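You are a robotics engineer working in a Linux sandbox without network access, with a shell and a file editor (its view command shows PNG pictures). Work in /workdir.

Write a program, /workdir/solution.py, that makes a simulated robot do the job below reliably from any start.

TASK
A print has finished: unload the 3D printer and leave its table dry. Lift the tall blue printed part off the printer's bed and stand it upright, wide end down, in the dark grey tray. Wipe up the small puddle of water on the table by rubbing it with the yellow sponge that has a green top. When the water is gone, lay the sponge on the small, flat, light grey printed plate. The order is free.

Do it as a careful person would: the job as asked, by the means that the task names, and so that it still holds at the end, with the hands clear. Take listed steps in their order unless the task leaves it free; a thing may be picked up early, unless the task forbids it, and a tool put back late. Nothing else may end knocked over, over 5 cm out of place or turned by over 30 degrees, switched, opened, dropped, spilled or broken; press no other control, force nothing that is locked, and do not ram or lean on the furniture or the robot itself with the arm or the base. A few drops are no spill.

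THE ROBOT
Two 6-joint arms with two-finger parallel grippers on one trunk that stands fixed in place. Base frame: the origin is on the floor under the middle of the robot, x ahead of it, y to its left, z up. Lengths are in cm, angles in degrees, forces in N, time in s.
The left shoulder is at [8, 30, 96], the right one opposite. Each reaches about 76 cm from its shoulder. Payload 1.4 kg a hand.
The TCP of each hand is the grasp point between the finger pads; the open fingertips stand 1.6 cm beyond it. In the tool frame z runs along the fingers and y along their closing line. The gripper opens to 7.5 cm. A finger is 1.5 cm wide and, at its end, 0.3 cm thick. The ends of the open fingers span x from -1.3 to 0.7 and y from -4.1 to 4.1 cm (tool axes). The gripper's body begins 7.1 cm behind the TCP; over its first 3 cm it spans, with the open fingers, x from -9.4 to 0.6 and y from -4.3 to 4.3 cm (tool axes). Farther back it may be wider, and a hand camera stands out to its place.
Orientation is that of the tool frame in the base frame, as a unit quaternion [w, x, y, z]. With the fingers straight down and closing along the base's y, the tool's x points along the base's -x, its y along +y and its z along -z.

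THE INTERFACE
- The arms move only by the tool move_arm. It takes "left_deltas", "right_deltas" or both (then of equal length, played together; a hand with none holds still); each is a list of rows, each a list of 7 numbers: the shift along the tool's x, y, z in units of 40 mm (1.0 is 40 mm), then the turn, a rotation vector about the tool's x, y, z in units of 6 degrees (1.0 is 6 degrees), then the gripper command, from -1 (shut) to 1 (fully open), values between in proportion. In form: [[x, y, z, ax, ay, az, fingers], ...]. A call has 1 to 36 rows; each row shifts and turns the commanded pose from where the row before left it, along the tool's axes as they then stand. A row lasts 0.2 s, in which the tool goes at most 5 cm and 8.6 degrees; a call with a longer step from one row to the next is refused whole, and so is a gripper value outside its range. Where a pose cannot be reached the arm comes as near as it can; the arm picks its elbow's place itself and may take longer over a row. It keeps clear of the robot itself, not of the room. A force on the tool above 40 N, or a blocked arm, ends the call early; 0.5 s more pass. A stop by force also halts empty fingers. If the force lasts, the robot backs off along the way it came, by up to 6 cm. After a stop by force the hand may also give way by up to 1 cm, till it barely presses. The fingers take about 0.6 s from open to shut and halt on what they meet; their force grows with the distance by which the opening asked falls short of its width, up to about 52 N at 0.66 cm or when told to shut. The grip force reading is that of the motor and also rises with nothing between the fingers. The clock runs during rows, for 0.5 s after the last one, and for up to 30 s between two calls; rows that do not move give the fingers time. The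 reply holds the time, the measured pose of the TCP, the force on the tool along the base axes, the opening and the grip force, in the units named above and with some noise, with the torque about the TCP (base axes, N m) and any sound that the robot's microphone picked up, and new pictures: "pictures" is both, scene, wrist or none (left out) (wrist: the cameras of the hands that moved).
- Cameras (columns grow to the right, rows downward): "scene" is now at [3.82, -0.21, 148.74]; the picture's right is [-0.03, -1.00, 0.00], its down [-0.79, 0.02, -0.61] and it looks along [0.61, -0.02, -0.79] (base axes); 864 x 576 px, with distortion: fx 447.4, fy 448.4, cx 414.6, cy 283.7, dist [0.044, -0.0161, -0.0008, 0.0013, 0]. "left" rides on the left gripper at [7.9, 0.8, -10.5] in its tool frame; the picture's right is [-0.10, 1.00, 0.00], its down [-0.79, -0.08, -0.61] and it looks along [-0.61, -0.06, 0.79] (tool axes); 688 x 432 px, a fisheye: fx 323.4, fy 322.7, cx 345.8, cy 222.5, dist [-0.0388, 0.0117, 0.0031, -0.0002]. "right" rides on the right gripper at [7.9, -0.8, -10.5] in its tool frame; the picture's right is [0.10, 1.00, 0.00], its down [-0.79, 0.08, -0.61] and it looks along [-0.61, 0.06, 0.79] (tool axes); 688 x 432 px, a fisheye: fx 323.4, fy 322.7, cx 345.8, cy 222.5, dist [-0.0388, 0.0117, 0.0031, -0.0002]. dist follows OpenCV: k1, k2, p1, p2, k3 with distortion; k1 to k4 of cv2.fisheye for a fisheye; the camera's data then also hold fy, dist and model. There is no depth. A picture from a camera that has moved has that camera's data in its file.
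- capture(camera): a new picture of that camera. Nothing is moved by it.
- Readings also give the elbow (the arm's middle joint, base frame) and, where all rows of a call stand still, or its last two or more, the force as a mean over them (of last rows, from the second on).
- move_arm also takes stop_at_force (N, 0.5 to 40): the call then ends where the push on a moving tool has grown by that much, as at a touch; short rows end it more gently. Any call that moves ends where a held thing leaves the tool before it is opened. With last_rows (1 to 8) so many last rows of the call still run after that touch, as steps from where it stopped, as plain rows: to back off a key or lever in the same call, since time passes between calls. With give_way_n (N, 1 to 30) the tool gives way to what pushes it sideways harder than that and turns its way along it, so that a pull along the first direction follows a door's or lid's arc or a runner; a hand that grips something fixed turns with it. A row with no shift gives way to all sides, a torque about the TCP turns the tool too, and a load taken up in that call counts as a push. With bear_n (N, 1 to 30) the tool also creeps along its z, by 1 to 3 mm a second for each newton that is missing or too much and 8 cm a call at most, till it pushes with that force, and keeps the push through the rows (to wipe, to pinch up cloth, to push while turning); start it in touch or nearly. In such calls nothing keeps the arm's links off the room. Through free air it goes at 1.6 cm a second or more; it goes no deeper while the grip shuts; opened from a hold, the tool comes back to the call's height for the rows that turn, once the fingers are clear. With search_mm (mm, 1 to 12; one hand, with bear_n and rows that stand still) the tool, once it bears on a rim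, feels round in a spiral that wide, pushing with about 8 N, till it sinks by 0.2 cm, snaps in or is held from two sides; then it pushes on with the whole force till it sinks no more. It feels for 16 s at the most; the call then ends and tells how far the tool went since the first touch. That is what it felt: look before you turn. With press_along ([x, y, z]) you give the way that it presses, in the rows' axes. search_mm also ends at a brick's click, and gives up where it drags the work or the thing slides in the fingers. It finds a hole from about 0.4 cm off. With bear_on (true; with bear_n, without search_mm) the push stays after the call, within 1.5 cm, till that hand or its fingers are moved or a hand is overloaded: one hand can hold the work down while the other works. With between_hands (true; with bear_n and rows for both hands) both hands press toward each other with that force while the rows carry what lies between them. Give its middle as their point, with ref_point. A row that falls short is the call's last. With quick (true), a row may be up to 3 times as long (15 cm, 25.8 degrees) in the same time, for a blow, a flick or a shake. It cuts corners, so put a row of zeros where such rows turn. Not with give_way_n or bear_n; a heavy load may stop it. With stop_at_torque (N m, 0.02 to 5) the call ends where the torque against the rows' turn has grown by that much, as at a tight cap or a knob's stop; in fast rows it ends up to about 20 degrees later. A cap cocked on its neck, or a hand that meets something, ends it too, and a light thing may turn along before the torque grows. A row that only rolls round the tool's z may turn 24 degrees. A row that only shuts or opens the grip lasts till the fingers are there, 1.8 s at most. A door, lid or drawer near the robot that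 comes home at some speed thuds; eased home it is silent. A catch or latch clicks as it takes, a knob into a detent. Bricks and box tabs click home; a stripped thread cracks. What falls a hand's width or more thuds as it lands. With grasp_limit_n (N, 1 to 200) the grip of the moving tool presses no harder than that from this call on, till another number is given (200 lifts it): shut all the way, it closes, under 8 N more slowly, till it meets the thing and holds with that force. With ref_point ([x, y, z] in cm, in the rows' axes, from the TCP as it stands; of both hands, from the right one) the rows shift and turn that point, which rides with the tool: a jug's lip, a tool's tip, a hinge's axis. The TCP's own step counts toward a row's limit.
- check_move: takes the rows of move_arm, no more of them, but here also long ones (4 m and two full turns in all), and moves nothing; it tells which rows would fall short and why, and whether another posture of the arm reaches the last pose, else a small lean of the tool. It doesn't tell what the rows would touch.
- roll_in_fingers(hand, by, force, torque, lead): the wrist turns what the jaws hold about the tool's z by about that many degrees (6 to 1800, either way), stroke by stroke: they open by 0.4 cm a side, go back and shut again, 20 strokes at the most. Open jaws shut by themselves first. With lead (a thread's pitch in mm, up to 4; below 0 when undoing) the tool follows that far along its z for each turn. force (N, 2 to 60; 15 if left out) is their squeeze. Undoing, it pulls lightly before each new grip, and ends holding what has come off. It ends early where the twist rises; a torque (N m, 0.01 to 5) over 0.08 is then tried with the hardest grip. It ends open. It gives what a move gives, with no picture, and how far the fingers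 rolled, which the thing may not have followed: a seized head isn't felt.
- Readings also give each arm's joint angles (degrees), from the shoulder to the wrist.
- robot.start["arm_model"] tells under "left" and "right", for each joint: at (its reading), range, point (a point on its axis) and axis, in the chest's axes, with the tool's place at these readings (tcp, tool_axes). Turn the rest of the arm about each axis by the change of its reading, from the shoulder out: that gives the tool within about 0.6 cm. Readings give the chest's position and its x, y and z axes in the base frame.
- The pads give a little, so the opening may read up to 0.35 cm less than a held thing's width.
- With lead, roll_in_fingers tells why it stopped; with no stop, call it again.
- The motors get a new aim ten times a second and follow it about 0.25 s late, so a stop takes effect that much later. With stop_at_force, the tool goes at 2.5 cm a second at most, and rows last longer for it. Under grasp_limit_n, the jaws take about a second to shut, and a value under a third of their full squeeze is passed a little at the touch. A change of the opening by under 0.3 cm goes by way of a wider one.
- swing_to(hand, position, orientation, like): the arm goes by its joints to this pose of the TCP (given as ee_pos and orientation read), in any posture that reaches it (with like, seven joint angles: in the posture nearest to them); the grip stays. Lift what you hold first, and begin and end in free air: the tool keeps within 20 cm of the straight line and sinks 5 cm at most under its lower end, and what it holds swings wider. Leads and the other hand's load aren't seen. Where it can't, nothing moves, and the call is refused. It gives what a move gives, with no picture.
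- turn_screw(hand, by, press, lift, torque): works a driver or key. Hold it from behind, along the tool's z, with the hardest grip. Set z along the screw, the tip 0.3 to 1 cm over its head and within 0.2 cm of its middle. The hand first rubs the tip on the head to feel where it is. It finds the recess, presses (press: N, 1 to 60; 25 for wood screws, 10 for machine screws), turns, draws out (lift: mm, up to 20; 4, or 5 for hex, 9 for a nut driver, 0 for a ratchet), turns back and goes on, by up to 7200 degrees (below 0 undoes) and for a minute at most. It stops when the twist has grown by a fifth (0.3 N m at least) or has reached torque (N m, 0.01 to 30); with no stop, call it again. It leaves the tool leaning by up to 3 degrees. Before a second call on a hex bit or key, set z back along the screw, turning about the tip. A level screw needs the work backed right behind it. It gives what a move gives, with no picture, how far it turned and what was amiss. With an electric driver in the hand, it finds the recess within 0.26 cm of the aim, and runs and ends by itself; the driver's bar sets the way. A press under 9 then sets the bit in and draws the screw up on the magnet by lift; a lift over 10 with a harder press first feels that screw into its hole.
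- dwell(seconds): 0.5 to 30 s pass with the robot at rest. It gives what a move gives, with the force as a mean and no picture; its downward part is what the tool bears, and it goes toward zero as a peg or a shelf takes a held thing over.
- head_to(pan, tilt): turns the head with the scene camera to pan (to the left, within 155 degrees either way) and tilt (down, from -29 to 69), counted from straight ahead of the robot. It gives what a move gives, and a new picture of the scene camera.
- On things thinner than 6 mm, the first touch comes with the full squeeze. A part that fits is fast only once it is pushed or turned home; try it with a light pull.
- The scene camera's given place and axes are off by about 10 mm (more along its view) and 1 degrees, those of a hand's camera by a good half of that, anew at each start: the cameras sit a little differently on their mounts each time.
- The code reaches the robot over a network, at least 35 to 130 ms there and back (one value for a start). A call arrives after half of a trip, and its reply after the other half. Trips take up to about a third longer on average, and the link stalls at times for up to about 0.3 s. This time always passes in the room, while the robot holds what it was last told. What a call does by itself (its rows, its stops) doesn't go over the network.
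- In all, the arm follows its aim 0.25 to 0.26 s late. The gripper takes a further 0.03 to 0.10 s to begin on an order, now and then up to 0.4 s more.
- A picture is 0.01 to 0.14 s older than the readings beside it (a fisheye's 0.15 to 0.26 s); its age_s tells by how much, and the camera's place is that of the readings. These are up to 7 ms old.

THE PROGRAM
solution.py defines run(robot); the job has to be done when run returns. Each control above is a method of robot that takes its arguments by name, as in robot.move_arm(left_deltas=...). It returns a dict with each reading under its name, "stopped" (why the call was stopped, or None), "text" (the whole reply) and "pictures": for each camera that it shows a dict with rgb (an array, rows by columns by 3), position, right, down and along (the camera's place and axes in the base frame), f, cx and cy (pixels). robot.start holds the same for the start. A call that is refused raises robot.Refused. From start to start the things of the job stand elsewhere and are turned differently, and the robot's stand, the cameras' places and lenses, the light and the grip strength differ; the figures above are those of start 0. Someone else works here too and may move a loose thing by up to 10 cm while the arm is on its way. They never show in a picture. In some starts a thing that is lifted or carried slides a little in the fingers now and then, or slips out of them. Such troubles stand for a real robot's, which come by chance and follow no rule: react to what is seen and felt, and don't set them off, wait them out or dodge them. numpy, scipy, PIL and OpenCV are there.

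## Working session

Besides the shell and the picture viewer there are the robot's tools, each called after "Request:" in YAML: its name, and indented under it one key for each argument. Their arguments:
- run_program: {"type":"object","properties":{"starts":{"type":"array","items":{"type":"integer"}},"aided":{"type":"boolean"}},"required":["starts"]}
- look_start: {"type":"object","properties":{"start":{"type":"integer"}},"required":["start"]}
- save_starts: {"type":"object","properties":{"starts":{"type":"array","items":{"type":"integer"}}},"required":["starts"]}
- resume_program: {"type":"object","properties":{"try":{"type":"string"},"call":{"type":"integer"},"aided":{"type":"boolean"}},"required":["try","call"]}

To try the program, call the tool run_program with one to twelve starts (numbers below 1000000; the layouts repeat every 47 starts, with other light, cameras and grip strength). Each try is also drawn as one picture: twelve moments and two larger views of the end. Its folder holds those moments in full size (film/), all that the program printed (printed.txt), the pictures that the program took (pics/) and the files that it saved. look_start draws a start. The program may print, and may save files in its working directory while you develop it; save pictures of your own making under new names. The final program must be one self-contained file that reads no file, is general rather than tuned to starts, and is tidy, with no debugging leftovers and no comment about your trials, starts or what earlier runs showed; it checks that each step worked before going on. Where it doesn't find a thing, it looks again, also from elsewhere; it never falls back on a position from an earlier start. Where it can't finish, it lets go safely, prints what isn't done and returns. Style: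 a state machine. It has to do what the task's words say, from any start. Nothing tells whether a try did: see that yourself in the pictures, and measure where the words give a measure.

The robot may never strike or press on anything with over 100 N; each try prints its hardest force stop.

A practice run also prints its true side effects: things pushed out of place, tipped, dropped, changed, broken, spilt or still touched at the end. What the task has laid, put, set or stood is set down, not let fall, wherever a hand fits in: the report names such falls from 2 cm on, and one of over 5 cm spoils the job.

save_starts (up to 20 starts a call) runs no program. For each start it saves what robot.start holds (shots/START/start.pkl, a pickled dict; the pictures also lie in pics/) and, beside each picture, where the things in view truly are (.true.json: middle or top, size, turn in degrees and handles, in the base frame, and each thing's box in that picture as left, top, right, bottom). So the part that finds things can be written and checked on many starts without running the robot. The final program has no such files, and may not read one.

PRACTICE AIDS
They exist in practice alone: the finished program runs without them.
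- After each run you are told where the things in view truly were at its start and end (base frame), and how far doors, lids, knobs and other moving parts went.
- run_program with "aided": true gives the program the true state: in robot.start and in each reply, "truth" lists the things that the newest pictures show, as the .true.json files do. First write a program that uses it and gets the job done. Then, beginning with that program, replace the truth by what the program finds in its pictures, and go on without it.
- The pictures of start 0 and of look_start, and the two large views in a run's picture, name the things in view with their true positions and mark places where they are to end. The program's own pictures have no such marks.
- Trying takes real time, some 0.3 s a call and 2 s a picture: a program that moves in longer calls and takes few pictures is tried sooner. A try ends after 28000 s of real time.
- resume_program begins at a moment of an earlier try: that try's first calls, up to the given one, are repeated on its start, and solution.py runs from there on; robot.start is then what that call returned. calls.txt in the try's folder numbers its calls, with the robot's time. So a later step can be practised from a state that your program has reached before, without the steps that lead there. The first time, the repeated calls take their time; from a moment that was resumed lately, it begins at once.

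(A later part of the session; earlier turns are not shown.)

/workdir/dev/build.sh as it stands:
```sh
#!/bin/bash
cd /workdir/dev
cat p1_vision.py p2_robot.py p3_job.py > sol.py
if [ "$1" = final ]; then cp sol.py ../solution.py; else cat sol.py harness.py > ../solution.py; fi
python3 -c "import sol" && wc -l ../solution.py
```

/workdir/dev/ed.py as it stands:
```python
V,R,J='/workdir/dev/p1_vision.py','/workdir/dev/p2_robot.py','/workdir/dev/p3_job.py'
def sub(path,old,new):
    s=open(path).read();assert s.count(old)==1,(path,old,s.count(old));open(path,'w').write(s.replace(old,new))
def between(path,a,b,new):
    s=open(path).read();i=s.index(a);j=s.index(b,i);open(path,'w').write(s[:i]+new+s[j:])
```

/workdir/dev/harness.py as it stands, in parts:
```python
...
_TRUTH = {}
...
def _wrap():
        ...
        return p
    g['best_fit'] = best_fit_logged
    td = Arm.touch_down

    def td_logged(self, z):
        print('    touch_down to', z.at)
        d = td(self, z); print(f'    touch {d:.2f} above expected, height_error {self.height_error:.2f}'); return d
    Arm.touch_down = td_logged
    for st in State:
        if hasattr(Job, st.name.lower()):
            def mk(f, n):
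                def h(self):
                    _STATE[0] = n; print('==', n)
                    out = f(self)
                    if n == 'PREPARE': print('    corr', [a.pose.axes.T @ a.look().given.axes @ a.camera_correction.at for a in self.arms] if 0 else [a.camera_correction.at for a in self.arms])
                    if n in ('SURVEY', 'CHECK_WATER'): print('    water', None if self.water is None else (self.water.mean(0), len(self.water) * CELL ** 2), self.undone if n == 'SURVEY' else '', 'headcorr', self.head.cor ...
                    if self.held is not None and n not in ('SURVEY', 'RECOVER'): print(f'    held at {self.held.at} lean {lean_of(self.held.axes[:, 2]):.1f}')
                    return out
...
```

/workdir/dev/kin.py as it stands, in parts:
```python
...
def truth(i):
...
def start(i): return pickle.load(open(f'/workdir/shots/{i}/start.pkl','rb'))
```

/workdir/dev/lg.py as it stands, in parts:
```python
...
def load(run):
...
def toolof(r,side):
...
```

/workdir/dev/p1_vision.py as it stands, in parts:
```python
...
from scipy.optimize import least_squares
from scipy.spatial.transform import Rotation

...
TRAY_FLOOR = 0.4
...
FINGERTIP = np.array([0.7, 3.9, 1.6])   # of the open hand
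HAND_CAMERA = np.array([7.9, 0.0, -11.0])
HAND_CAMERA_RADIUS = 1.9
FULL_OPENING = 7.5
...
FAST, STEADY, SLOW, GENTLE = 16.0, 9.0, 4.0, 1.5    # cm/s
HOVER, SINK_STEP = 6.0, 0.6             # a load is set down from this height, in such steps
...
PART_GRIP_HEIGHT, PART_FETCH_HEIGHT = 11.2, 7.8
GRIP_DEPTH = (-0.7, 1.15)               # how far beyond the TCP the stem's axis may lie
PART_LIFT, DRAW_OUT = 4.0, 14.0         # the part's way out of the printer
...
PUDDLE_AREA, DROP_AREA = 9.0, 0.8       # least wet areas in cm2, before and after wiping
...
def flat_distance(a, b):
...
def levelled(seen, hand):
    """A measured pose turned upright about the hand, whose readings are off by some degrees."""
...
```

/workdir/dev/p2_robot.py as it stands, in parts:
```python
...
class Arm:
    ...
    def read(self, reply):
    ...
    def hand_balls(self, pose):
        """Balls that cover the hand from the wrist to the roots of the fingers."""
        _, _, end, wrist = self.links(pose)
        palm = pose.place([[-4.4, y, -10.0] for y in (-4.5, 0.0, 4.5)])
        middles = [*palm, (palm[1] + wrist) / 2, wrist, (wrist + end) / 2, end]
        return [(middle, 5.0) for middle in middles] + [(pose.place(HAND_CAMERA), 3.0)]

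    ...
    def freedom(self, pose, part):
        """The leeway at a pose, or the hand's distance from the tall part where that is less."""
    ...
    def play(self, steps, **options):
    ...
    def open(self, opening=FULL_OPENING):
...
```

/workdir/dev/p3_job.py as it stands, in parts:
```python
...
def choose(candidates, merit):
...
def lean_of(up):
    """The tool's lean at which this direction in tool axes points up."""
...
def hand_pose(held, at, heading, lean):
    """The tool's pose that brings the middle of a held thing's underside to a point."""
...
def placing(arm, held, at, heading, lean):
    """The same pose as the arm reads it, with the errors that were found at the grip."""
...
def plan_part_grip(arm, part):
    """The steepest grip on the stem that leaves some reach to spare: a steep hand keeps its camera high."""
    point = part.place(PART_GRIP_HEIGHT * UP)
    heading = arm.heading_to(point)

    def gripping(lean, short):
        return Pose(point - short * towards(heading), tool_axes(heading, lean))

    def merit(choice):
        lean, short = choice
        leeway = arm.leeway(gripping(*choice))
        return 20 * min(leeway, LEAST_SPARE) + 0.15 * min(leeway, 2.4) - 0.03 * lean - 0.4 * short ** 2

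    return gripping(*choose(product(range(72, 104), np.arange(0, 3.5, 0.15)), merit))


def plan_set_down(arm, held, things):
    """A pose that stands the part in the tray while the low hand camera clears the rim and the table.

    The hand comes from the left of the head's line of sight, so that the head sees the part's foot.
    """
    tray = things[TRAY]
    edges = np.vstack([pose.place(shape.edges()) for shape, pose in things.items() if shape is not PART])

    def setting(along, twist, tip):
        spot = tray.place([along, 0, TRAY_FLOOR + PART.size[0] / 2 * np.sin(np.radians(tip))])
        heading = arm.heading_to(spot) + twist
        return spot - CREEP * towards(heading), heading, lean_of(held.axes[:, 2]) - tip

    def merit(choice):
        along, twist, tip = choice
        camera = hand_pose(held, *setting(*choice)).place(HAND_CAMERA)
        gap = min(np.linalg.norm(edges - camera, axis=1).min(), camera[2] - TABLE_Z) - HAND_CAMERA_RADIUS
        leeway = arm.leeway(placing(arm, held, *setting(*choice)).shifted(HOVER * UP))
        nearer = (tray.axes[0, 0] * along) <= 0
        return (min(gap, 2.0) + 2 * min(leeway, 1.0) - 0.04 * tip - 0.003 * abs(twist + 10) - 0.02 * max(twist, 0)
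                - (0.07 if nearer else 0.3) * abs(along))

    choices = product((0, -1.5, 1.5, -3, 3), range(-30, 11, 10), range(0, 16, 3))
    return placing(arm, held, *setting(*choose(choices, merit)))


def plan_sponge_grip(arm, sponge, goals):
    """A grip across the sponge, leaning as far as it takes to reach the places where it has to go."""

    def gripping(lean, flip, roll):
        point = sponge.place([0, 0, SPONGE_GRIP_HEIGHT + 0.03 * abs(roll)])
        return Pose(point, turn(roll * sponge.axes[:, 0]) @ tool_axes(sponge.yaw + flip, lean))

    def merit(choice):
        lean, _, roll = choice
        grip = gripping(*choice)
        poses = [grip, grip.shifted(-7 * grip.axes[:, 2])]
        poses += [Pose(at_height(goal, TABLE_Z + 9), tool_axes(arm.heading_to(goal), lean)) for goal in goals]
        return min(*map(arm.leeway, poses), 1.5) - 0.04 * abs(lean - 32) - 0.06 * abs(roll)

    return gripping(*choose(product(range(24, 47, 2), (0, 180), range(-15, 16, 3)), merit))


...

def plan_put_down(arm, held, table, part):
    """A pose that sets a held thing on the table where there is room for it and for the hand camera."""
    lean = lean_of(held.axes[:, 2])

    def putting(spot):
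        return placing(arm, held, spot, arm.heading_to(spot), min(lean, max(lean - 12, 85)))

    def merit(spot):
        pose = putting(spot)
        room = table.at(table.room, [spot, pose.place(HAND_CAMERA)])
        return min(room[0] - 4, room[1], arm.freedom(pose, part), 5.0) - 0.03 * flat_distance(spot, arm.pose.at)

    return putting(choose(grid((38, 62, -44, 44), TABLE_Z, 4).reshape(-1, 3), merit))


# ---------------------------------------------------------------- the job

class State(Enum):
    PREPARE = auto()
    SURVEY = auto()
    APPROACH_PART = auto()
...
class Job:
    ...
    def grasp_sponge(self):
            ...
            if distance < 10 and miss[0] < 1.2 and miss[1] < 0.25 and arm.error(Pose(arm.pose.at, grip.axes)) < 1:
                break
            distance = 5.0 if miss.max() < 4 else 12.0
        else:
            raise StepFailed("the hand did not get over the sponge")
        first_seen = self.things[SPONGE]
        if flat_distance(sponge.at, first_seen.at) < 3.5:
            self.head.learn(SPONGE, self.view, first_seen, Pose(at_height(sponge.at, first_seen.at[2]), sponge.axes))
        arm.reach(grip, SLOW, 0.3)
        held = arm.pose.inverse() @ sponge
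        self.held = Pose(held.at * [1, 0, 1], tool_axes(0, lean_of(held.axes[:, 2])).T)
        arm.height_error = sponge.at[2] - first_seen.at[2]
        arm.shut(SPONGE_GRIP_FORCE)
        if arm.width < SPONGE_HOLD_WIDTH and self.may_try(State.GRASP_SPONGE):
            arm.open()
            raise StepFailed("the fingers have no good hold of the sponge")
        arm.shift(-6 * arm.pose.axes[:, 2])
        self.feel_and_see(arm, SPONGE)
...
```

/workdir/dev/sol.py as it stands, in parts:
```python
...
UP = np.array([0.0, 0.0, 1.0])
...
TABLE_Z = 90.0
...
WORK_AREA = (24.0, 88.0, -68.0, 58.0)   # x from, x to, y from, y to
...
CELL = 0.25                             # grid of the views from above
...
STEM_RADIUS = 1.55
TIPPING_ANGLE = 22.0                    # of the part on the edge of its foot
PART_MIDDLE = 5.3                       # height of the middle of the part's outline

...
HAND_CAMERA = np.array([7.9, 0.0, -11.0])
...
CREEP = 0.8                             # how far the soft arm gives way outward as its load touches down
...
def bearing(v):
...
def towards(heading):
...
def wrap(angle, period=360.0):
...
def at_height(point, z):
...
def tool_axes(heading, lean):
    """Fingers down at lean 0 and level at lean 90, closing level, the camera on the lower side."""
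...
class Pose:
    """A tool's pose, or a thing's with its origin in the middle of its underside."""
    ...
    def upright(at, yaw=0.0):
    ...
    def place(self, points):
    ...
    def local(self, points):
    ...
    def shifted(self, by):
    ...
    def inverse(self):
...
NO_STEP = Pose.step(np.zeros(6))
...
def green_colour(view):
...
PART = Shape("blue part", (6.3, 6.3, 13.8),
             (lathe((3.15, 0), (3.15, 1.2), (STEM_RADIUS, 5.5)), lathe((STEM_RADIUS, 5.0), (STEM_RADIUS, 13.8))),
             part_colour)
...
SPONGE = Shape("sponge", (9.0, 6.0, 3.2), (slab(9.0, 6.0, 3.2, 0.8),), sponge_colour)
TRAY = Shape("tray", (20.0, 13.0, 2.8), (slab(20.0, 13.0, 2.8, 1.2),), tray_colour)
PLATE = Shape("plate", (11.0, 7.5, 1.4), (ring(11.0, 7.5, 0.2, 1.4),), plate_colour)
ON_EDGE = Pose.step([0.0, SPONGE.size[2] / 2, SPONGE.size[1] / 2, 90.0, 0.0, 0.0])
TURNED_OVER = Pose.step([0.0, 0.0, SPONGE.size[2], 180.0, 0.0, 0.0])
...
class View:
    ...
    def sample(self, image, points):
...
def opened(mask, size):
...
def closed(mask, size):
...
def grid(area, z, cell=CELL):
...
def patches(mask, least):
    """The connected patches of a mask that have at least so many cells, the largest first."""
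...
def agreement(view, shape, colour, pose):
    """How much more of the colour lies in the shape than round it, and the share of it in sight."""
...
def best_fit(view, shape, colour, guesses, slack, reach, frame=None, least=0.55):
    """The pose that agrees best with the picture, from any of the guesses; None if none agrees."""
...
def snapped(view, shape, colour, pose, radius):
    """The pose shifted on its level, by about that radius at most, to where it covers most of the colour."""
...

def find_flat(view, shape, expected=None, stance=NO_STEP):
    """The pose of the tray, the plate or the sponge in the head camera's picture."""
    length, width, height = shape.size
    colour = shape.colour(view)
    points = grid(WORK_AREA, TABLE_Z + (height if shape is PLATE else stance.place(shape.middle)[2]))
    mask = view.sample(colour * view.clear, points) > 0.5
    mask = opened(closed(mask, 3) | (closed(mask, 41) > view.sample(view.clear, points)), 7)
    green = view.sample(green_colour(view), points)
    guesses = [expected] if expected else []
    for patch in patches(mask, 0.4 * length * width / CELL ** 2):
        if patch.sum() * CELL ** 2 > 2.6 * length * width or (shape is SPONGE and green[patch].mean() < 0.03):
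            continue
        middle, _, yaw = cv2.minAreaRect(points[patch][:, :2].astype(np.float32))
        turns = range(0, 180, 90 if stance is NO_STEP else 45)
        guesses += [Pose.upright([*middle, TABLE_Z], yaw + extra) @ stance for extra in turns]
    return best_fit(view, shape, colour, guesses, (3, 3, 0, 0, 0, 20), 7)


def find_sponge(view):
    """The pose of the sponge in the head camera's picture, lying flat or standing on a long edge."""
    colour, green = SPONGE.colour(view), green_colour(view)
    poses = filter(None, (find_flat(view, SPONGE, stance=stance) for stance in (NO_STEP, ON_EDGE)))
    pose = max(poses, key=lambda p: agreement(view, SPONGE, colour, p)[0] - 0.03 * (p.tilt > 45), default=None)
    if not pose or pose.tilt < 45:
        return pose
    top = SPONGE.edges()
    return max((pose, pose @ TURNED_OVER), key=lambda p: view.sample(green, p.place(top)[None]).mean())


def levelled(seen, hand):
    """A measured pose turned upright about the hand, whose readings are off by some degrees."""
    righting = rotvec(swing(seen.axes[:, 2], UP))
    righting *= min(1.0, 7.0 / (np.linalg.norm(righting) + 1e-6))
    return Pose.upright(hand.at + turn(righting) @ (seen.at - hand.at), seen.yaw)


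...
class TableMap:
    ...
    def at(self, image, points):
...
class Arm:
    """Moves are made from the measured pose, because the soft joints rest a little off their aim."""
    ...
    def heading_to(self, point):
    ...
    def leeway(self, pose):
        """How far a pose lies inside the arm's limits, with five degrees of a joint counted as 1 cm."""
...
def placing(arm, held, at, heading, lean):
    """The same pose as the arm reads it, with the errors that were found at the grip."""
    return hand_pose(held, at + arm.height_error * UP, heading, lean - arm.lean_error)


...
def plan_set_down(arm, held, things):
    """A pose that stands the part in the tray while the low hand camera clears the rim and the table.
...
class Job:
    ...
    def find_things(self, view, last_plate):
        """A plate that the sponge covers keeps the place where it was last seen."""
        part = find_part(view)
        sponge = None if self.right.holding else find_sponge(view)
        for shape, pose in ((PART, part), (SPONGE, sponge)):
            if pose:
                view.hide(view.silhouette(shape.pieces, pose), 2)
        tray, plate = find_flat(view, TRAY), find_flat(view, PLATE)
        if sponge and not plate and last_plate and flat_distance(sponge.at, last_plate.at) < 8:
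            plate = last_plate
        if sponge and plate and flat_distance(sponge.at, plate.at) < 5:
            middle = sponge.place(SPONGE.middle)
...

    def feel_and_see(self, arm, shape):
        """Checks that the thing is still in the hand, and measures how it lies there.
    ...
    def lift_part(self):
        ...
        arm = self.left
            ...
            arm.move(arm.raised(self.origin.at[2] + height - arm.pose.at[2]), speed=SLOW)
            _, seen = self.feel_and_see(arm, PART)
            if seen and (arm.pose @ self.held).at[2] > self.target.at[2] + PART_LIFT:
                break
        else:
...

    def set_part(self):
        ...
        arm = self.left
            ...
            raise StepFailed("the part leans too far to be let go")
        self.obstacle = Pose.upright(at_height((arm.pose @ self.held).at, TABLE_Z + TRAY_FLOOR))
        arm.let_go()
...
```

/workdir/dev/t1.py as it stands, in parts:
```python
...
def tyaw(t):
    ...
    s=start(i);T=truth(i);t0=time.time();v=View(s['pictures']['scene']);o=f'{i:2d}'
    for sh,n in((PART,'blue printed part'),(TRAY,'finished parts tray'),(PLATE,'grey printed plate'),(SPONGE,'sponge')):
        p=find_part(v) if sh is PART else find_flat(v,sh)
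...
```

```bash
cd /workdir/dev; python3 - <<'E'
from ed import *
sub(J,"lean - arm.lean_error)","lean + arm.lean_error)")
between(J,'''        self.feel_and_see(arm, PART)
        if abs(lean_of''','        self.obstacle = Pose.upright(at_height((arm.pose @ self.held)','')
sub(V,"TIPPING_ANGLE = 22.0                    # of the part on the edge of its foot\n","")
between(V,'def find_sponge','def levelled','''def find_sponge(view):
    """The pose of the sponge in the head camera's picture, lying flat or standing on a long edge."""
    colour, green = SPONGE.colour(view), green_colour(view)

    def green_top(pose):
        return view.sample(green, pose.place(SPONGE.edges() * [0.8, 0.7, 1])[None]).mean()

    flat = find_flat(view, SPONGE)
    if flat and green_top(flat) > 0.8:
        return flat
    poses = filter(None, (flat, find_flat(view, SPONGE, stance=ON_EDGE)))
    pose = max(poses, key=lambda p: agreement(view, SPONGE, colour, p)[0], default=None)
    return max((pose, pose @ TURNED_OVER), key=green_top) if pose and pose.tilt > 45 else pose


''')
between(V,'def find_flat','def find_sponge','''def find_flat(view, shape, expected=None, stance=NO_STEP):
    """The pose of the tray, the plate or the sponge in the head camera's picture."""
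    length, width, height = shape.size
    colour = shape.colour(view)
    points = grid(WORK_AREA, TABLE_Z + (height if shape is PLATE else stance.place(shape.middle)[2]))
    mask = view.sample(colour * view.clear, points) > 0.5
    mask = opened(closed(mask, 3) | (closed(mask, 41) > view.sample(view.clear, points)), 7)
    green = view.sample(green_colour(view), points)
    guesses, joined = [expected] if expected else [], []
    for patch in patches(mask, 0.4 * length * width / CELL ** 2):
        share = patch.sum() * CELL ** 2 / (length * width)
        if share > 2.6 or (shape is SPONGE and green[patch].mean() < 0.03):
            continue
        middle, _, yaw = cv2.minAreaRect(points[patch][:, :2].astype(np.float32))
        poses = [Pose.upright([*middle, TABLE_Z], yaw + extra) @ stance for extra in range(0, 180, 15)]
        guesses += poses[::6 if stance is NO_STEP else 3]
        if share > 1.2:     # it may touch something of its own colour
            joined += poses
    slack = (3, 3, 0, 0, 0, 20)
    return (best_fit(view, shape, colour, guesses, slack, 7) or
            best_fit(view, shape, colour, [snapped(view, shape, colour, p, length / 2) for p in joined], slack, 7))


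''')
sub(J,"tray, plate = find_flat(view, TRAY), find_flat(view, PLATE)","tray, plate = find_flat(view, TRAY), find_flat(view, PLATE)")
E
./build.sh; cat > t23.py <<'E'
from sol import *
from kin import start,truth
from t1 import ids,tyaw
import sys
np.set_printoptions(precision=1,suppress=True,linewidth=200)
class R: pass
r=R();r.start=start(0)
L=Arm(r,'left')
for i in ids:
    T=truth(i);g=lambda n,z:Pose.upright(at_height(T[n]['centre'],z),tyaw(T[n]) if n!='blue printed part' else 0)
    th={PART:g('blue printed part',98.9),TRAY:g('finished parts tray',90),SPONGE:g('sponge',90),PLATE:g('grey printed plate',90)}
    far=th[PART].at[0]>78
    if far!=int(sys.argv[1]): continue
    s=f"{i:2d}"
    for H,h in (((98,11.2),(103,11),(108,10.8)) if far else ((86,11.2),(97,10.8))):
        held=Pose(np.array([-.4,0,h]),tool_axes(0,H)).inverse()
        sd=plan_set_down(L,held,th);pp=sd@held;cam=sd.shifted(CREEP*towards(bearing(sd.axes[:,1])-90)/2).place(HAND_CAMERA)
        edges=np.vstack([pose.place(shape.edges()) for shape,pose in th.items() if shape is not PART]);gap=min(np.linalg.norm(edges-cam,axis=1).min(),cam[2]-90)-1.9
        s+=f" | {str(th[TRAY].local(pp.at)[:2]):12s} tw{wrap(bearing(sd.axes[:,1])-90-L.heading_to(pp.at)):4.0f} tip{pp.tilt:3.0f} gap{gap:4.1f} lw{min(L.leeway(sd),L.leeway(sd.shifted(6*UP))):4.1f}"
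    print(s)
E
python3 t23.py 1
```

```text
1464 ../solution.py
 1 | [-0.1  0.8]  tw -10 tip  9 gap 2.0 lw 8.7 | [0.  0.8]    tw -20 tip 12 gap 1.1 lw 8.2 | [0.  0.8]    tw -20 tip 12 gap 0.3 lw 6.0
 3 | [0.4 0.7]    tw  10 tip 15 gap 1.6 lw 5.0 | [-2.2  0.3]  tw -30 tip 15 gap 1.9 lw 2.6 | [-0.7  0.3]  tw -30 tip 15 gap 1.4 lw 4.6
 4 | [-3.8 -0.1]  tw -30 tip 12 gap 1.7 lw 7.9 | [ 2.2 -0.2]  tw -20 tip 15 gap 2.5 lw 5.0 | [ 0.7 -0.2]  tw -20 tip 15 gap 1.4 lw 7.3
 6 | [0.2 0.8]    tw  10 tip  9 gap 1.7 lw 9.4 | [0.2 0.8]    tw  10 tip  9 gap 0.7 lw 8.2 | [0.2 0.8]    tw  10 tip  9 gap 0.1 lw 6.3
 9 | [0.2 0.8]    tw  10 tip  9 gap 1.7 lw 4.8 | [0.2 0.8]    tw  10 tip  9 gap 0.7 lw 5.9 | [0.2 0.8]    tw  10 tip  9 gap 0.1 lw 6.8
10 | [ 3.8 -0.2]  tw   0 tip 12 gap 1.7 lw10.0 | [-2.2 -0.1]  tw   0 tip 15 gap 2.4 lw 8.7 | [-0.7 -0.3]  tw -10 tip 15 gap 1.4 lw 8.3
12 | [0.2 0.8]    tw   0 tip  9 gap 1.8 lw 9.5 | [0.2 0.8]    tw   0 tip  9 gap 0.8 lw 8.2 | [0.1 0.8]    tw  10 tip 12 gap 0.3 lw 7.6
14 | [0.2 0.8]    tw  10 tip  9 gap 1.6 lw 9.6 | [0.2 0.8]    tw  10 tip  9 gap 0.7 lw 7.6 | [0.2 0.8]    tw  10 tip  9 gap 0.1 lw 5.7
16 | [-0.3 -0.7]  tw   0 tip 12 gap 1.6 lw 7.4 | [-0.2 -0.8]  tw  10 tip  9 gap 0.9 lw 8.5 | [-0.3 -0.7]  tw   0 tip  9 gap-0.1 lw 6.5
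17 | [0.3 0.7]    tw  10 tip 12 gap 1.6 lw 8.2 | [0.3 0.7]    tw  10 tip  9 gap 0.4 lw 8.1 | [0.7 0.4]    tw -30 tip  9 gap 0.2 lw 6.5
18 | [ 0.2 -0.8]  tw -30 tip  9 gap 1.8 lw 1.3 | [ 0.2 -0.8]  tw -30 tip  9 gap 0.9 lw 2.3 | [ 0.2 -0.8]  tw -30 tip 12 gap 0.0 lw 2.3
19 | [0.4 0.7]    tw  10 tip 15 gap 1.7 lw10.9 | [0.4 0.7]    tw  10 tip  6 gap 0.3 lw 5.6 | [-0.8  0.3]  tw -30 tip 15 gap 1.3 lw 8.2
20 | [ 3.8 -0. ]  tw   0 tip  9 gap 1.6 lw 8.2 | [-2.2 -0.2]  tw -10 tip 15 gap 2.4 lw10.1 | [-0.8 -0.3]  tw -20 tip 15 gap 1.4 lw 7.9
24 | [-0.4  0.7]  tw -30 tip 15 gap 1.5 lw 1.8 | [2.2 0.3]    tw  10 tip 15 gap 2.0 lw 2.8 | [0.7 0.3]    tw  10 tip 15 gap 1.4 lw 5.2
26 | [0.2 0.8]    tw  10 tip  9 gap 1.8 lw 6.4 | [0.2 0.8]    tw  10 tip  9 gap 0.9 lw 7.6 | [0.3 0.7]    tw   0 tip  9 gap-0.2 lw 7.2
37 | [-0.4 -0.7]  tw  10 tip 15 gap 1.7 lw 6.4 | [ 2.3 -0.3]  tw -30 tip 15 gap 1.8 lw 4.1 | [ 0.8 -0.3]  tw -30 tip 15 gap 1.4 lw 6.1
38 | [-0.2 -0.8]  tw  10 tip  9 gap 1.8 lw10.0 | [-0.2 -0.8]  tw  10 tip  9 gap 0.9 lw 8.0 | [-0.3 -0.7]  tw   0 tip  9 gap-0.2 lw 6.0
39 | [-3.7  0.3]  tw   0 tip 15 gap 1.7 lw11.3 | [2.2 0.3]    tw   0 tip 15 gap 2.0 lw 7.8 | [0.7 0.3]    tw   0 tip 15 gap 1.4 lw 8.6
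41 | [0.1 0.8]    tw -10 tip  9 gap 2.0 lw 8.7 | [-0.   0.8]  tw   0 tip 12 gap 1.1 lw 7.9 | [-0.   0.8]  tw   0 tip 12 gap 0.3 lw 5.9
42 | [-0.3 -0.7]  tw   0 tip 12 gap 1.7 lw 9.3 | [-0.2 -0.8]  tw  10 tip 12 gap 1.0 lw 9.2 | [-0.3 -0.7]  tw   0 tip  9 gap-0.1 lw 5.9
43 | [-0.4  0.7]  tw -30 tip 15 gap 1.6 lw11.1 | [2.2 0.3]    tw  10 tip 15 gap 2.0 lw 9.6 | [0.7 0.3]    tw  10 tip 15 gap 1.4 lw 7.3
```

```bash
cd /workdir/dev; python3 - <<'E'
from ed import *
sub(V,'''HAND_CAMERA = np.array([7.9, 0.0, -11.0])
''','''HAND_CAMERA = np.array([[7.9, 0.0, -11.0], [8.1, 0.0, -12.5]])     # balls that cover it
''')
sub(R,"[(pose.place(HAND_CAMERA), 3.0)]","[(middle, 3.0) for middle in pose.place(HAND_CAMERA)]")
between(J,'    def setting(along','def plan_sponge_grip','''    def setting(along, across, twist, tip):
        spot = tray.place([along, across, TRAY_FLOOR + PART.size[0] / 2 * np.sin(np.radians(tip))])
        heading = arm.heading_to(spot) + twist
        return spot - CREEP * towards(heading), heading, lean_of(held.axes[:, 2]) - tip

    def merit(choice):
        along, across, twist, tip = choice
        camera = hand_pose(held, *setting(*choice)).shifted(CREEP / 2 * ahead).place(HAND_CAMERA)
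        gap = min(cdist(camera, edges).min(), camera[:, 2].min() - TABLE_Z - TRAY_FLOOR) - HAND_CAMERA_RADIUS
        leeway = arm.leeway(placing(arm, held, *setting(*choice)).shifted(HOVER * UP))
        nearer = (tray.axes[:, 0] @ ahead) * along <= 0
        return (min(gap, 1.8) + min(gap, 0.7) + 2 * min(leeway, 1.5) - 0.04 * tip - 0.003 * abs(twist + 10)
                - 0.02 * max(twist, 0) - (0.07 if nearer else 0.3) * abs(along) - 1.2 * abs(across))

    choices = product((0, -1.5, 1.5, -3, 3), (0, -1, 1), range(-30, 11, 10), range(0, 16, 3))
    return placing(arm, held, *setting(*choose(choices, merit)))


''')
sub(J,"    tray = things[TRAY]\n    edges","    tray = things[TRAY]\n    ahead = towards(arm.heading_to(tray.at))\n    edges")
sub(V,"from scipy.spatial.transform","from scipy.spatial.distance import cdist\nfrom scipy.spatial.transform")
between(J,'def plan_put_down','# ---------------------------------------------------------------- the job','''def plan_put_down(arm, held, table, part):
    """A pose that sets a held thing on a dry spot of the table, where a steep hand can grip it again."""
    lean = lean_of(held.axes[:, 2])
    water = table.water(PUDDLE_AREA)

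    def putting(spot, lean):
        return placing(arm, held, spot, arm.heading_to(spot), lean)

    def merit(spot):
        pose = putting(spot, low_lean)
        room = table.at(table.room, [spot, *pose.place(HAND_CAMERA)]) - [5, 2, 2]
        dry = np.inf if water is None else cdist([spot], water).min() - 10
        reach = min(arm.freedom(pose, part), arm.leeway(putting(spot, min(lean, STEEP_PART_GRIP))))
        return min(*room, dry, reach, 3.0) - 0.03 * flat_distance(spot, arm.pose.at)

    low_lean = min(lean, max(lean - 15, 85))
    return putting(choose(grid((38, 62, -44, 44), TABLE_Z, 4).reshape(-1, 3), merit), low_lean)


''')
sub(J,"product(range(72, 104), np","product(range(*PART_GRIP_LEAN), np")
sub(J,"min(lean, STEEP_PART_GRIP)","min(lean, PART_GRIP_LEAN[0])")
sub(V,"GRIP_DEPTH = (","PART_GRIP_LEAN = (72, 104)\nGRIP_DEPTH = (")
E
sed -i 's/cam=sd.shifted(CREEP\*towards(bearing(sd.axes\[:,1\])-90)\/2).place(HAND_CAMERA)/cam=sd.shifted(CREEP*towards(bearing(sd.axes[:,1])-90)\/2).place(HAND_CAMERA)/; s/gap=min(np.linalg.norm(edges-cam,axis=1).min(),cam\[2\]-90)-1.9/gap=min(cdist(cam,edges).min(),cam[:,2].min()-90.4)-1.9/' t23.py; ./build.sh; python3 t23.py 1 | head -14;  time python3 t23.py 0 | head -8
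```

```text
1471 ../solution.py
 1 | [-0.1  0.8]  tw -10 tip  9 gap 1.8 lw 8.7 | [0.  0.8]    tw -20 tip 15 gap 1.3 lw 9.5 | [0.  0.8]    tw -20 tip 15 gap 0.2 lw 7.4
 3 | [0.4 0.7]    tw  10 tip 15 gap 1.6 lw 5.0 | [-2.2  0.3]  tw -30 tip 15 gap 1.4 lw 2.6 | [-2.2  0.3]  tw -30 tip 15 gap 0.7 lw 3.7
 4 | [-3.8 -0.1]  tw -30 tip 12 gap 1.7 lw 7.9 | [-3.8 -0.1]  tw -30 tip 15 gap 0.8 lw 8.1 | [ 2.2 -0.2]  tw -20 tip 15 gap 0.7 lw 6.2
 6 | [0.2 0.8]    tw  10 tip  9 gap 1.7 lw 9.4 | [0.2 0.8]    tw  10 tip 15 gap 0.9 lw 8.2 | [0.2 1.8]    tw  10 tip 15 gap 0.7 lw 8.6
 9 | [0.2 0.8]    tw  10 tip  9 gap 1.7 lw 4.8 | [0.2 0.8]    tw  10 tip 15 gap 0.9 lw 3.6 | [0.2 1.8]    tw  10 tip 15 gap 0.7 lw 5.6
10 | [ 3.8 -0.2]  tw   0 tip 15 gap 1.9 lw11.3 | [ 3.8 -0.2]  tw   0 tip 15 gap 0.7 lw 9.2 | [-2.2 -0.3]  tw -10 tip 15 gap 0.7 lw 8.7
12 | [0.2 0.8]    tw   0 tip  9 gap 1.8 lw 9.5 | [0.1 0.8]    tw  10 tip 15 gap 1.2 lw 8.0 | [0.1 0.8]    tw  10 tip 15 gap 0.2 lw 8.9
14 | [0.2 0.8]    tw  10 tip 12 gap 1.8 lw 9.9 | [0.2 0.8]    tw  10 tip 15 gap 0.9 lw10.0 | [0.2 1.8]    tw  10 tip 15 gap 0.7 lw 8.0
16 | [-0.2 -0.8]  tw  10 tip  9 gap 1.8 lw 8.4 | [-0.2 -0.8]  tw  10 tip 15 gap 1.1 lw 7.2 | [-1.8 -1.7]  tw   0 tip 15 gap 0.7 lw 8.6
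17 | [0.3 0.7]    tw  10 tip 15 gap 1.9 lw 6.8 | [0.3 0.7]    tw  10 tip 15 gap 0.7 lw 8.3 | [-0.8  0.4]  tw -30 tip 15 gap 0.1 lw 6.7
18 | [ 1.7 -0.8]  tw -30 tip  9 gap 1.8 lw 2.2 | [ 1.7 -0.8]  tw -30 tip 12 gap 0.9 lw 2.3 | [ 0.2 -1.8]  tw -30 tip 15 gap 0.7 lw 2.0
19 | [0.4 0.7]    tw  10 tip 15 gap 1.7 lw10.9 | [-2.3  0.3]  tw -30 tip 15 gap 1.1 lw 8.8 | [-2.3  0.3]  tw -30 tip 15 gap 0.7 lw 8.5
20 | [ 3.8 -0. ]  tw   0 tip 12 gap 1.8 lw 9.6 | [ 3.8 -0. ]  tw   0 tip 15 gap 0.8 lw 8.8 | [-2.2 -0.2]  tw -10 tip 15 gap 0.7 lw 8.1
24 | [-0.4  0.7]  tw -30 tip 15 gap 1.5 lw 1.8 | [2.2 0.3]    tw  10 tip 15 gap 1.3 lw 2.8 | [2.2 0.3]    tw  10 tip 15 gap 0.7 lw 4.0
 0 | [-0.4  0.7]  tw -30 tip  0 gap 2.1 lw 9.9 | [-0.4  0.7]  tw -30 tip 15 gap 1.4 lw11.8
 2 | [2.3 0.2]    tw -20 tip  0 gap 1.7 lw 8.9 | [3.8 0.1]    tw -30 tip 12 gap 1.8 lw 9.9
 5 | [ 0.1 -0.8]  tw -10 tip  0 gap 2.1 lw 8.8 | [ 0.1 -0.8]  tw -10 tip 12 gap 2.3 lw 9.5
 7 | [0.3 0.8]    tw -10 tip  0 gap 2.1 lw 9.4 | [0.3 0.8]    tw -10 tip 12 gap 1.8 lw10.2
 8 | [0.4 0.7]    tw   0 tip  0 gap 2.1 lw 9.0 | [0.3 0.7]    tw  10 tip 12 gap 1.7 lw 9.8
13 | [0.4 0.7]    tw   0 tip  0 gap 2.1 lw 9.6 | [0.3 0.8]    tw  10 tip 12 gap 1.8 lw10.5
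15 | [-0.5 -0.6]  tw   0 tip  0 gap 1.8 lw 9.3 | [-0.4 -0.7]  tw  10 tip 15 gap 1.6 lw11.6
21 | [ 0.1 -0.8]  tw -10 tip  0 gap 2.1 lw 8.9 | [ 0.1 -0.8]  tw -10 tip 12 gap 2.3 lw 9.6
real	0m4.320s
user	0m4.356s
sys	0m0.102s
```

```bash
cd /workdir/dev; grep -n -A22 "^== GRASP_SPONGE" ../runs/015_start33/trace.txt | head -24 | cut -d- -f2- | cut -c1-180; python3 - <<'E'
from lg import *
L=load('015_start33')
for k in range(52,59):
    t,r=L[k];p=toolof(r,'right')
    T=[(x['centre'],x.get('yaw'),x.get('tilt'),x.get('size')) for x in r.get('truth') or [] if x['name']=='sponge']
    s=''
    if r.get('fits') and r['fits'][0][2] is not None:
        seen=Pose(*r['fits'][0][2]);lv=levelled(seen,p)
        tips=p.place([FINGERTIP*[1,3.75/3.9,1],FINGERTIP*[1,-3.75/3.9,1]])
        s=f"tips in seen {seen.local(tips).round(2).tolist()} in lev {lv.local(tips).round(2).tolist()}"
    print(k,p.at,r['right_joint angles'],T,s)
print(np.array(L[56][1]['kw']['right_deltas']))
E
```

```text
89:== GRASP_SPONGE
  #52 t=78.8 r n=13 d=38.8 at=[ 36.55 -18.71 101.33] hd=-0 lean=37.3 w=7.5 F=[-4.1, -3.1, -2.9]  
  #53 t=79.6 r n=1 d=0.0 at=[ 36.54 -18.61 101.26] hd=0 lean=37.3 w=7.5 F=[-2.3, -1.7, -2.4] PIC 
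    fit sponge hand: mid [ 42.96 -16.87  94.15] yaw -176 tilt [ 0.1 -2.2] agr 0.97/1.00 truth [43.3, -18.1, 91.6]  
  #54 t=81.7 r n=6 d=4.4 at=[ 39.64 -17.15  98.74] hd=3 lean=38.3 w=7.5 F=[-1.4, 0.0, 1.7]  
  #55 t=82.4 r n=1 d=0.0 at=[ 39.67 -17.14  98.75] hd=3 lean=38.4 w=7.5 F=[-2.2, -1.1, -0.3] PIC 
    fit sponge hand: mid [ 43.07 -16.96  93.76] yaw -176 tilt [-0.3 -2.8] agr 0.96/1.00 truth [43.3, -18.1, 91.6]  
  #56 t=84.7 r n=7 d=5.5 at=[ 42.53 -16.9   94.65] hd=4 lean=38.2 w=7.5 F=[-2.3, -1.2, 3.1]  
  #57 t=85.5 r n=1 d=0.5 at=[ 43.07 -16.74  93.98] hd=4 lean=38.1 w=7.5 F=[-0.9, 0.3, 0.9]  
  #58 t=86.2 r n=1 d=0.4 at=[ 43.04 -16.86  93.98] hd=4 lean=38.0 w=7.5 F=[0.0, 0.9, 0.4]  
  #59 t=87.0 r n=1 d=0.3 at=[ 42.93 -16.82  93.97] hd=4 lean=37.8 w=7.5 F=[3.6, 2.8, 0.8]  
  #60 t=92.3 r n=8 d=0.0 at=[ 42.91 -16.95  93.94] hd=4 lean=37.6 w=2.68 F=[0.9, 0.2, -0.7]  
  #61 t=93.9 r n=4 d=0.0 at=[ 42.89 -16.91  93.94] hd=4 lean=37.6 w=7.5 F=[2.3, 1.4, 0.1]  
GRASP_SPONGE failed: the fingers have no good hold of the sponge
== RECOVER
  #62 t=95.3 r n=4 d=0.0 at=[ 42.89 -16.91  93.94] hd=4 lean=37.6 w=7.5 F=[2.4, 0.3, -1.0]  
  #63 t=96.6 r n=4 d=7.0 at=[ 38.43 -17.33  99.21] hd=5 lean=36.9 w=7.5 F=[0.5, -1.1, -2.9]  
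== SURVEY
  #64 t=97.6 r n=2 d=2.8 at=[ 38.46 -17.24 101.9 ] hd=5 lean=36.9 w=7.5 F=[0.3, -1.2, -1.6]  
  #65 t=100.9 r n=14 d=40.4 at=[ 20.8  -56.07 103.16] hd=-60 lean=21.0 w=7.5 F=[-0.1, 3.0, -3.0]  
  #66 t=102.0 head_to {'pan': 0, 'tilt': 47}
    fit blue part head: mid [55.58 24.   96.9 ] yaw 0 tilt [0. 0.] agr 0.90/1.00 truth [55.2, 24.2, 97.3] -118.0 0
    fit sponge head: mid [ 45.91 -17.56  91.6 ] yaw 161 tilt [-0. -0.] agr 0.55/1.00 truth [44.4, -17.8, 93.3]  
-
52 [ 36.55 -18.71 101.33] [25.3, -10.7, 0.0, 111.4, 44.7, 105.2, 20.6] [([43.3, -18.1, 91.6], None, None, None)] 
53 [ 36.54 -18.61 101.26] [25.5, -10.6, 0.0, 111.4, 44.7, 105.3, 20.6] [([43.3, -18.1, 91.6], None, None, None)] tips in seen [[5.65, -2.4, 7.22], [6.14, 5.09, 7.25]] in lev [[5.59, -2.39, 7.24], [6.07, 5.09, 7.26]]
54 [ 39.64 -17.15  98.74] [25.1, -4.2, 0.0, 112.1, 35.9, 103.5, 17.1] [([43.3, -18.1, 91.6], None, None, None)] 
55 [ 39.67 -17.14  98.75] [25.1, -4.2, 0.0, 112.1, 35.8, 103.5, 17.1] [([43.3, -18.1, 91.6], None, None, None)] tips in seen [[2.75, -3.77, 5.04], [2.85, 3.73, 5.03]] in lev [[2.67, -3.75, 5.03], [2.77, 3.75, 5.08]]
56 [ 42.53 -16.9   94.65] [23.2, 3.1, 0.0, 114.3, 26.1, 102.0, 14.9] [([43.6, -18.4, 92.3], None, None, None)] 
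57 [ 43.07 -16.74  93.98] [22.6, 4.5, 0.0, 114.4, 24.4, 100.9, 14.7] [([44.4, -18.9, 93.3], None, None, None)] 
58 [ 43.04 -16.86  93.98] [22.5, 4.5, 0.0, 114.4, 24.6, 100.8, 14.7] [([44.4, -18.8, 93.3], None, None, None)] 
[[ 0.01  0.    0.2  -0.02  0.01 -0.01  1.  ]
 [ 0.01  0.    0.2  -0.02  0.01 -0.01  1.  ]
 [ 0.01  0.    0.2  -0.02  0.01 -0.01  1.  ]
 [ 0.01  0.    0.2  -0.02  0.01 -0.01  1.  ]
 [ 0.01  0.    0.2  -0.02  0.01 -0.01  1.  ]
 [ 0.01  0.    0.2  -0.02  0.01 -0.01  1.  ]
 [ 0.01 -0.    0.2  -0.02  0.01 -0.01  1.  ]]
```

```bash
cd /workdir/dev; python3 - <<'E'
from kin import *
for i in (33,20,0): print(truth(i)['sponge'])
E
cat > t24.py <<'E'
from lg import *
import os
for d in sorted(os.listdir('/workdir/runs')):
    if d[:3]<'010': continue
    L=pickle.load(open(f'/workdir/runs/{d}/log.pkl','rb'))
    ks=[k for k,(t,r) in enumerate(L) if t=='GRASP_SPONGE']
    if not ks: continue
    sh=[k for k in ks if 'grasp_limit_n' in L[k][1]['kw']]
    if not sh: continue
    last=[k for k in ks if k<sh[0] and L[k][1].get('fits')][-1]
    r=L[last][1];p=toolof(r,'right');lv=levelled(Pose(*r['fits'][0][2]),p)
    sg=lambda k:[np.array(x['centre']) for x in L[k][1].get('truth') or [] if x['name']=='sponge'][0]
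    S=Pose.upright([0,0,0],bearing(p.axes[:,1])-90)
    side=np.sign(lv.axes[:,1]@p.axes[:,1])
    o=' '.join(f"{side*lv.local(toolof(L[k][1],'right').at)[1]:5.2f}" for k in range(last,sh[0]))
    print(d,f"rel {wrap(bearing(p.axes[:,1])-90-bearing(p.at-[6,-30,0])):4.0f} moved {S.local(sg(sh[0]-1)-sg(last)).round(1)} shut {S.local(sg(sh[0])-sg(last)).round(1)} w {L[sh[0]][1]['right_width']} lat",o)
E
python3 t24.py
```

```text
{'name': 'sponge', 'centre': [43.3, -18.1, 91.6], 'corners': [[47.8, -21.0, 90.3], [47.7, -15.0, 90.3], [38.8, -15.2, 91.7], [38.9, -21.2, 90.3]], 'top_z': 93.2, 'box': [505, 274, 557, 333]}
{'name': 'sponge', 'centre': [56.2, -34.3, 91.6], 'corners': [[60.7, -37.2, 90.3], [60.6, -31.2, 90.3], [51.7, -31.4, 91.7], [51.8, -37.4, 90.3]], 'top_z': 93.2, 'box': [564, 265, 605, 308]}
{'name': 'sponge', 'centre': [41.1, -19.2, 91.6], 'corners': [[45.9, -16.7, 90.3], [37.0, -15.7, 92.9], [36.3, -21.7, 90.3], [45.2, -22.7, 90.3]], 'top_z': 93.2, 'box': [523, 286, 579, 354]}
010_start15 rel    8 moved [1.1 1.5 1.7] shut [ 1.2 -0.5  1.7] w 2.66 lat -0.35 -0.01 -0.25 -0.35 -0.30
010_start16 rel   10 moved [1.2 1.3 1.7] shut [ 1.3 -0.6  1.7] w 2.62 lat -0.60 -0.11 -0.36 -0.42 -0.46
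010_start17 rel   16 moved [0. 0. 0.] shut [ 0.1 -0.2  0.1] w 4.14 lat -0.31 -0.12
010_start19 rel  -10 moved [0. 0. 0.] shut [0.2 0.2 0.1] w 3.8 lat -0.10  0.32  0.04
010_start20 rel    8 moved [2.5 1.2 1.7] shut [ 2.8 -0.5  1.7] w 2.52 lat -0.68 -0.26 -0.41
010_start21 rel   59 moved [0. 0. 0.] shut [0.  0.  0.1] w 4.1 lat -0.24 -0.11 -0.16
010_start22 rel  -12 moved [0.1 0.2 0. ] shut [0.2 0.1 0.1] w 3.97 lat  0.19  0.55  0.20
010_start23 rel  -53 moved [0. 0. 0.] shut [ 0.  -0.2  0.1] w 3.92 lat  0.01 -0.14
010_start24 rel   19 moved [0. 0. 0.] shut [ 0.1 -0.   0.1] w 4.03 lat  0.21  0.01 -0.07
010_start25 rel  -55 moved [0. 0. 0.] shut [0.  0.2 0. ] w 3.94 lat  0.44  0.24
010_start26 rel   14 moved [0. 0. 0.] shut [0.1 0.1 0.1] w 3.87 lat  0.09  0.12
010_start4 rel  -17 moved [0. 0. 0.] shut [0.  0.3 0. ] w 3.98 lat  0.32  0.70
011_start15 rel    7 moved [0. 0. 0.] shut [ 0.  -0.3  0.1] w 3.98 lat -0.01 -0.13 -0.08
011_start16 rel    9 moved [0. 0. 0.] shut [ 0.2 -0.1  0.1] w 3.98 lat -0.08  0.01 -0.02
011_start20 rel    6 moved [0. 0. 0.] shut [ 0.1 -0.1  0.1] w 4.08 lat -0.22 -0.05  0.06  0.02
011_start25 rel  -53 moved [0. 0. 0.] shut [0. 0. 0.] w 3.98 lat  0.13 -0.07
011_start27 rel  -84 moved [0. 0. 0.] shut [0.  0.  0.1] w 3.66 lat -0.67  0.05 -0.10
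011_start28 rel   12 moved [0. 0. 0.] shut [0.  0.3 0.1] w 4.05 lat  0.15  0.03  0.03
011_start29 rel  -81 moved [0. 0. 0.] shut [-0.  -0.2  0.1] w 3.78 lat -0.02  0.09 -0.18 -0.24 -0.04
011_start30 rel  -26 moved [0. 0. 0.] shut [0.1 0.1 0.1] w 4.14 lat -0.23  0.23 -0.11
011_start4 rel  -16 moved [0. 0. 0.] shut [ 0.1 -0.3  0.1] w 3.93 lat -0.05 -0.04
011_start9 rel   82 moved [ 0.  -0.2  0. ] shut [ 0.1 -0.6  0.1] w 3.79 lat  1.04 -0.17 -0.01  0.17 -0.04Traceback (most recent call last):
  File "/workdir/dev/t24.py", line 5, in <module>
    L=pickle.load(open(f'/workdir/runs/{d}/log.pkl','rb'))
                  ~~~~^^^^^^^^^^^^^^^^^^^^^^^^^^^^^^^^^^^
FileNotFoundError: [Errno 2] No such file or directory: '/workdir/runs/012_start4/log.pkl'
```

```bash
cd /workdir/dev; cat > t25.py <<'E'
from lg import *
import os
from kin import truth
seen=set()
for d in sorted(os.listdir('/workdir/runs')):
    try: L=pickle.load(open(f'/workdir/runs/{d}/log.pkl','rb'))
    except Exception: continue
    T={t['name']:np.array(t['centre']) for t in L[0][1].get('truth') or [] if 'centre' in t}
    if not T: continue
    seen.add(d.split('start')[1])
    for k,(tag,r) in enumerate(L[1:],1):
        for t in r.get('truth') or []:
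            if 'centre' not in t: continue
            n=t['name'];c=np.array(t['centre'])
            if n in T and np.linalg.norm(c-T[n])>1.5 and not (n.startswith('blue') and tag in('LIFT_PART','SET_PART','PUT_DOWN')) and not (n=='sponge' and tag in('CHECK_WATER','WIPE','LAY_SPONGE','GRASP_SPONGE')): print(d,k,tag,n,T[n],c)
            T[n]=c
print(len(seen))
E
python3 t25.py | head -40; grep -l "left the tool" ../runs/*/trace.txt
```

```text
005_start18 17 out blue printed part [ 80.3  19.  105.8] [ 69.2  20.6 106.8]
005_start18 18 over blue printed part [ 69.2  20.6 106.8] [ 63.9 -11.4 106.6]
005_start18 27 open blue printed part [ 64.2 -11.7  99.2] [ 67.2 -12.8  97.3]
006_start0 20 lift sponge [ 41.2 -19.   91.7] [ 40.8 -19.2  96.3]
006_start0 21 over sponge [ 40.8 -19.2  96.3] [ 53.3 -11.   96.2]
006_start0 22 over sponge [ 53.3 -11.   96.2] [ 53.2 -11.   93.9]
006_start0 30 rub sponge [53.3 -9.9 91.7] [ 54.5 -11.6  91.7]
006_start0 31 rub sponge [ 54.5 -11.6  91.7] [53.7 -9.3 91.7]
006_start0 32 rub sponge [53.7 -9.3 91.7] [ 54.6 -11.2  91.7]
006_start0 33 up sponge [ 54.6 -11.2  91.7] [ 53.9 -13.3  96.1]
006_start0 34 away sponge [ 53.9 -13.3  96.1] [ 40.5 -24.8  98.5]
006_start0 35 plate sponge [ 40.5 -24.8  98.5] [36.6 -7.  95.5]
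006_start0 36 plate sponge [36.6 -7.  95.5] [37.1 -6.2 93.3]
008_start3 109 RECOVER sponge [ 49.4 -10.  101.8] [49.6 -9.5 93. ]
008_start3 129 RECOVER sponge [ 49.7  -9.7 101.6] [ 49.4 -11.7  92.8]
008_start3 149 RECOVER sponge [ 49.2  -9.9 102.2] [49.7 -9.3 93. ]
008_start7 2 PREPARE printed gear [60.  60.  90.8] [64.8 64.5 90.8]
008_start7 3 PREPARE printed gear [64.8 64.5 90.8] [60.  60.  90.8]
008_start7 3 PREPARE printed gear [60.  60.  90.8] [64.8 64.5 90.8]
008_start7 4 PREPARE printed gear [64.8 64.5 90.8] [60.  60.  90.8]
008_start7 4 PREPARE printed gear [60.  60.  90.8] [64.8 64.5 90.8]
008_start7 5 PREPARE printed gear [64.8 64.5 90.8] [60.  60.  90.8]
008_start7 5 PREPARE printed gear [60.  60.  90.8] [64.8 64.5 90.8]
008_start7 6 PREPARE printed gear [64.8 64.5 90.8] [60.  60.  90.8]
008_start7 6 PREPARE printed gear [60.  60.  90.8] [64.8 64.5 90.8]
008_start7 7 PREPARE printed gear [64.8 64.5 90.8] [60.  60.  90.8]
008_start7 7 PREPARE printed gear [60.  60.  90.8] [64.8 64.5 90.8]
008_start7 8 SURVEY printed gear [64.8 64.5 90.8] [60.  60.  90.8]
008_start8 81 RECOVER blue printed part [ 59.4   7.9 102.8] [49.4  6.4 94.5]
008_start8 140 RECOVER sponge [ 36.5 -13.   99.9] [ 38.2 -13.9  93. ]
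008_start8 163 RECOVER sponge [ 37.  -13.8 101.7] [ 36.6 -15.1  92.9]
008_start8 186 RECOVER sponge [ 36.5 -13.2 102.1] [ 35.7 -13.6  93. ]
008_start8 209 RECOVER sponge [ 36.2 -13.1 101. ] [ 35.9 -13.9  93. ]
008_start8 230 RECOVER sponge [ 36.4 -12.7 100.9] [ 37.9 -14.5  92.8]
008_start9 180 RECOVER blue printed part [ 67.4  -1.2 102.5] [59.1  5.3 94.6]
008_start9 270 GRASP_SPONGE grey printed plate [42.1 -6.6 90.7] [38.3 -6.8 90.7]
008_start9 290 LAY_SPONGE grey printed plate [38.3 -8.2 90.7] [ 37.  -10.6  90.7]
009_start9 81 RECOVER sponge [ 42.6 -16.7  98.3] [ 39.9 -15.2  91.6]
010_start20 81 PUT_DOWN sponge [ 35.8 -40.5 105. ] [ 56.7 -23.   98.9]
010_start20 83 PUT_DOWN sponge [ 57.2 -23.   99. ] [ 57.6 -23.   96.7]
../runs/010_start25/trace.txt
../runs/011_start25/trace.txt
../runs/015_start32/trace.txt
../runs/016_start20/trace.txt
```

```bash
cd /workdir/dev; python3 t25.py | grep -v "printed gear\|^00[5-8]\|016_start4\|FETCH" | cut -c1-110 | tail -22; python3 - <<'E'
from ed import *
sub(J,'''        arm.reach(grip, SLOW, 0.3)
        held =''','''        for distance in (4.2, 3.4, 2.4, 0.0):
            arm.reach(grip.shifted(-distance * grip.axes[:, 2]), SLOW, 0.35)
        held =''')
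E
python3 - <<'E'
s=open('/workdir/dev/harness.py').read()
s=s.replace('''    for st in State:
''','''    lg = Arm.let_go

    def lg_logged(self):
        if _TRUTH and self.side == 'left':
            self.play(np.zeros((1, 6)), pictures='wrist'); t = _TRUTH['blue printed part']
            print('    release', t['centre'], t.get('tilt'), 'hand', self.pose.at, 'hd', round(self.heading))
        lg(self)
    Arm.let_go = lg_logged
    for st in State:
''',1)
open('/workdir/dev/harness.py','w').write(s)
E
./build.sh
```

```text
009_start9 81 RECOVER sponge [ 42.6 -16.7  98.3] [ 39.9 -15.2  91.6]
010_start20 81 PUT_DOWN sponge [ 35.8 -40.5 105. ] [ 56.7 -23.   98.9]
010_start20 83 PUT_DOWN sponge [ 57.2 -23.   99. ] [ 57.6 -23.   96.7]
015_start33 71 TIP_SPONGE sponge [ 44.4 -17.8  93.3] [ 44.3 -13.1  91.6]
35
1480 ../solution.py
```

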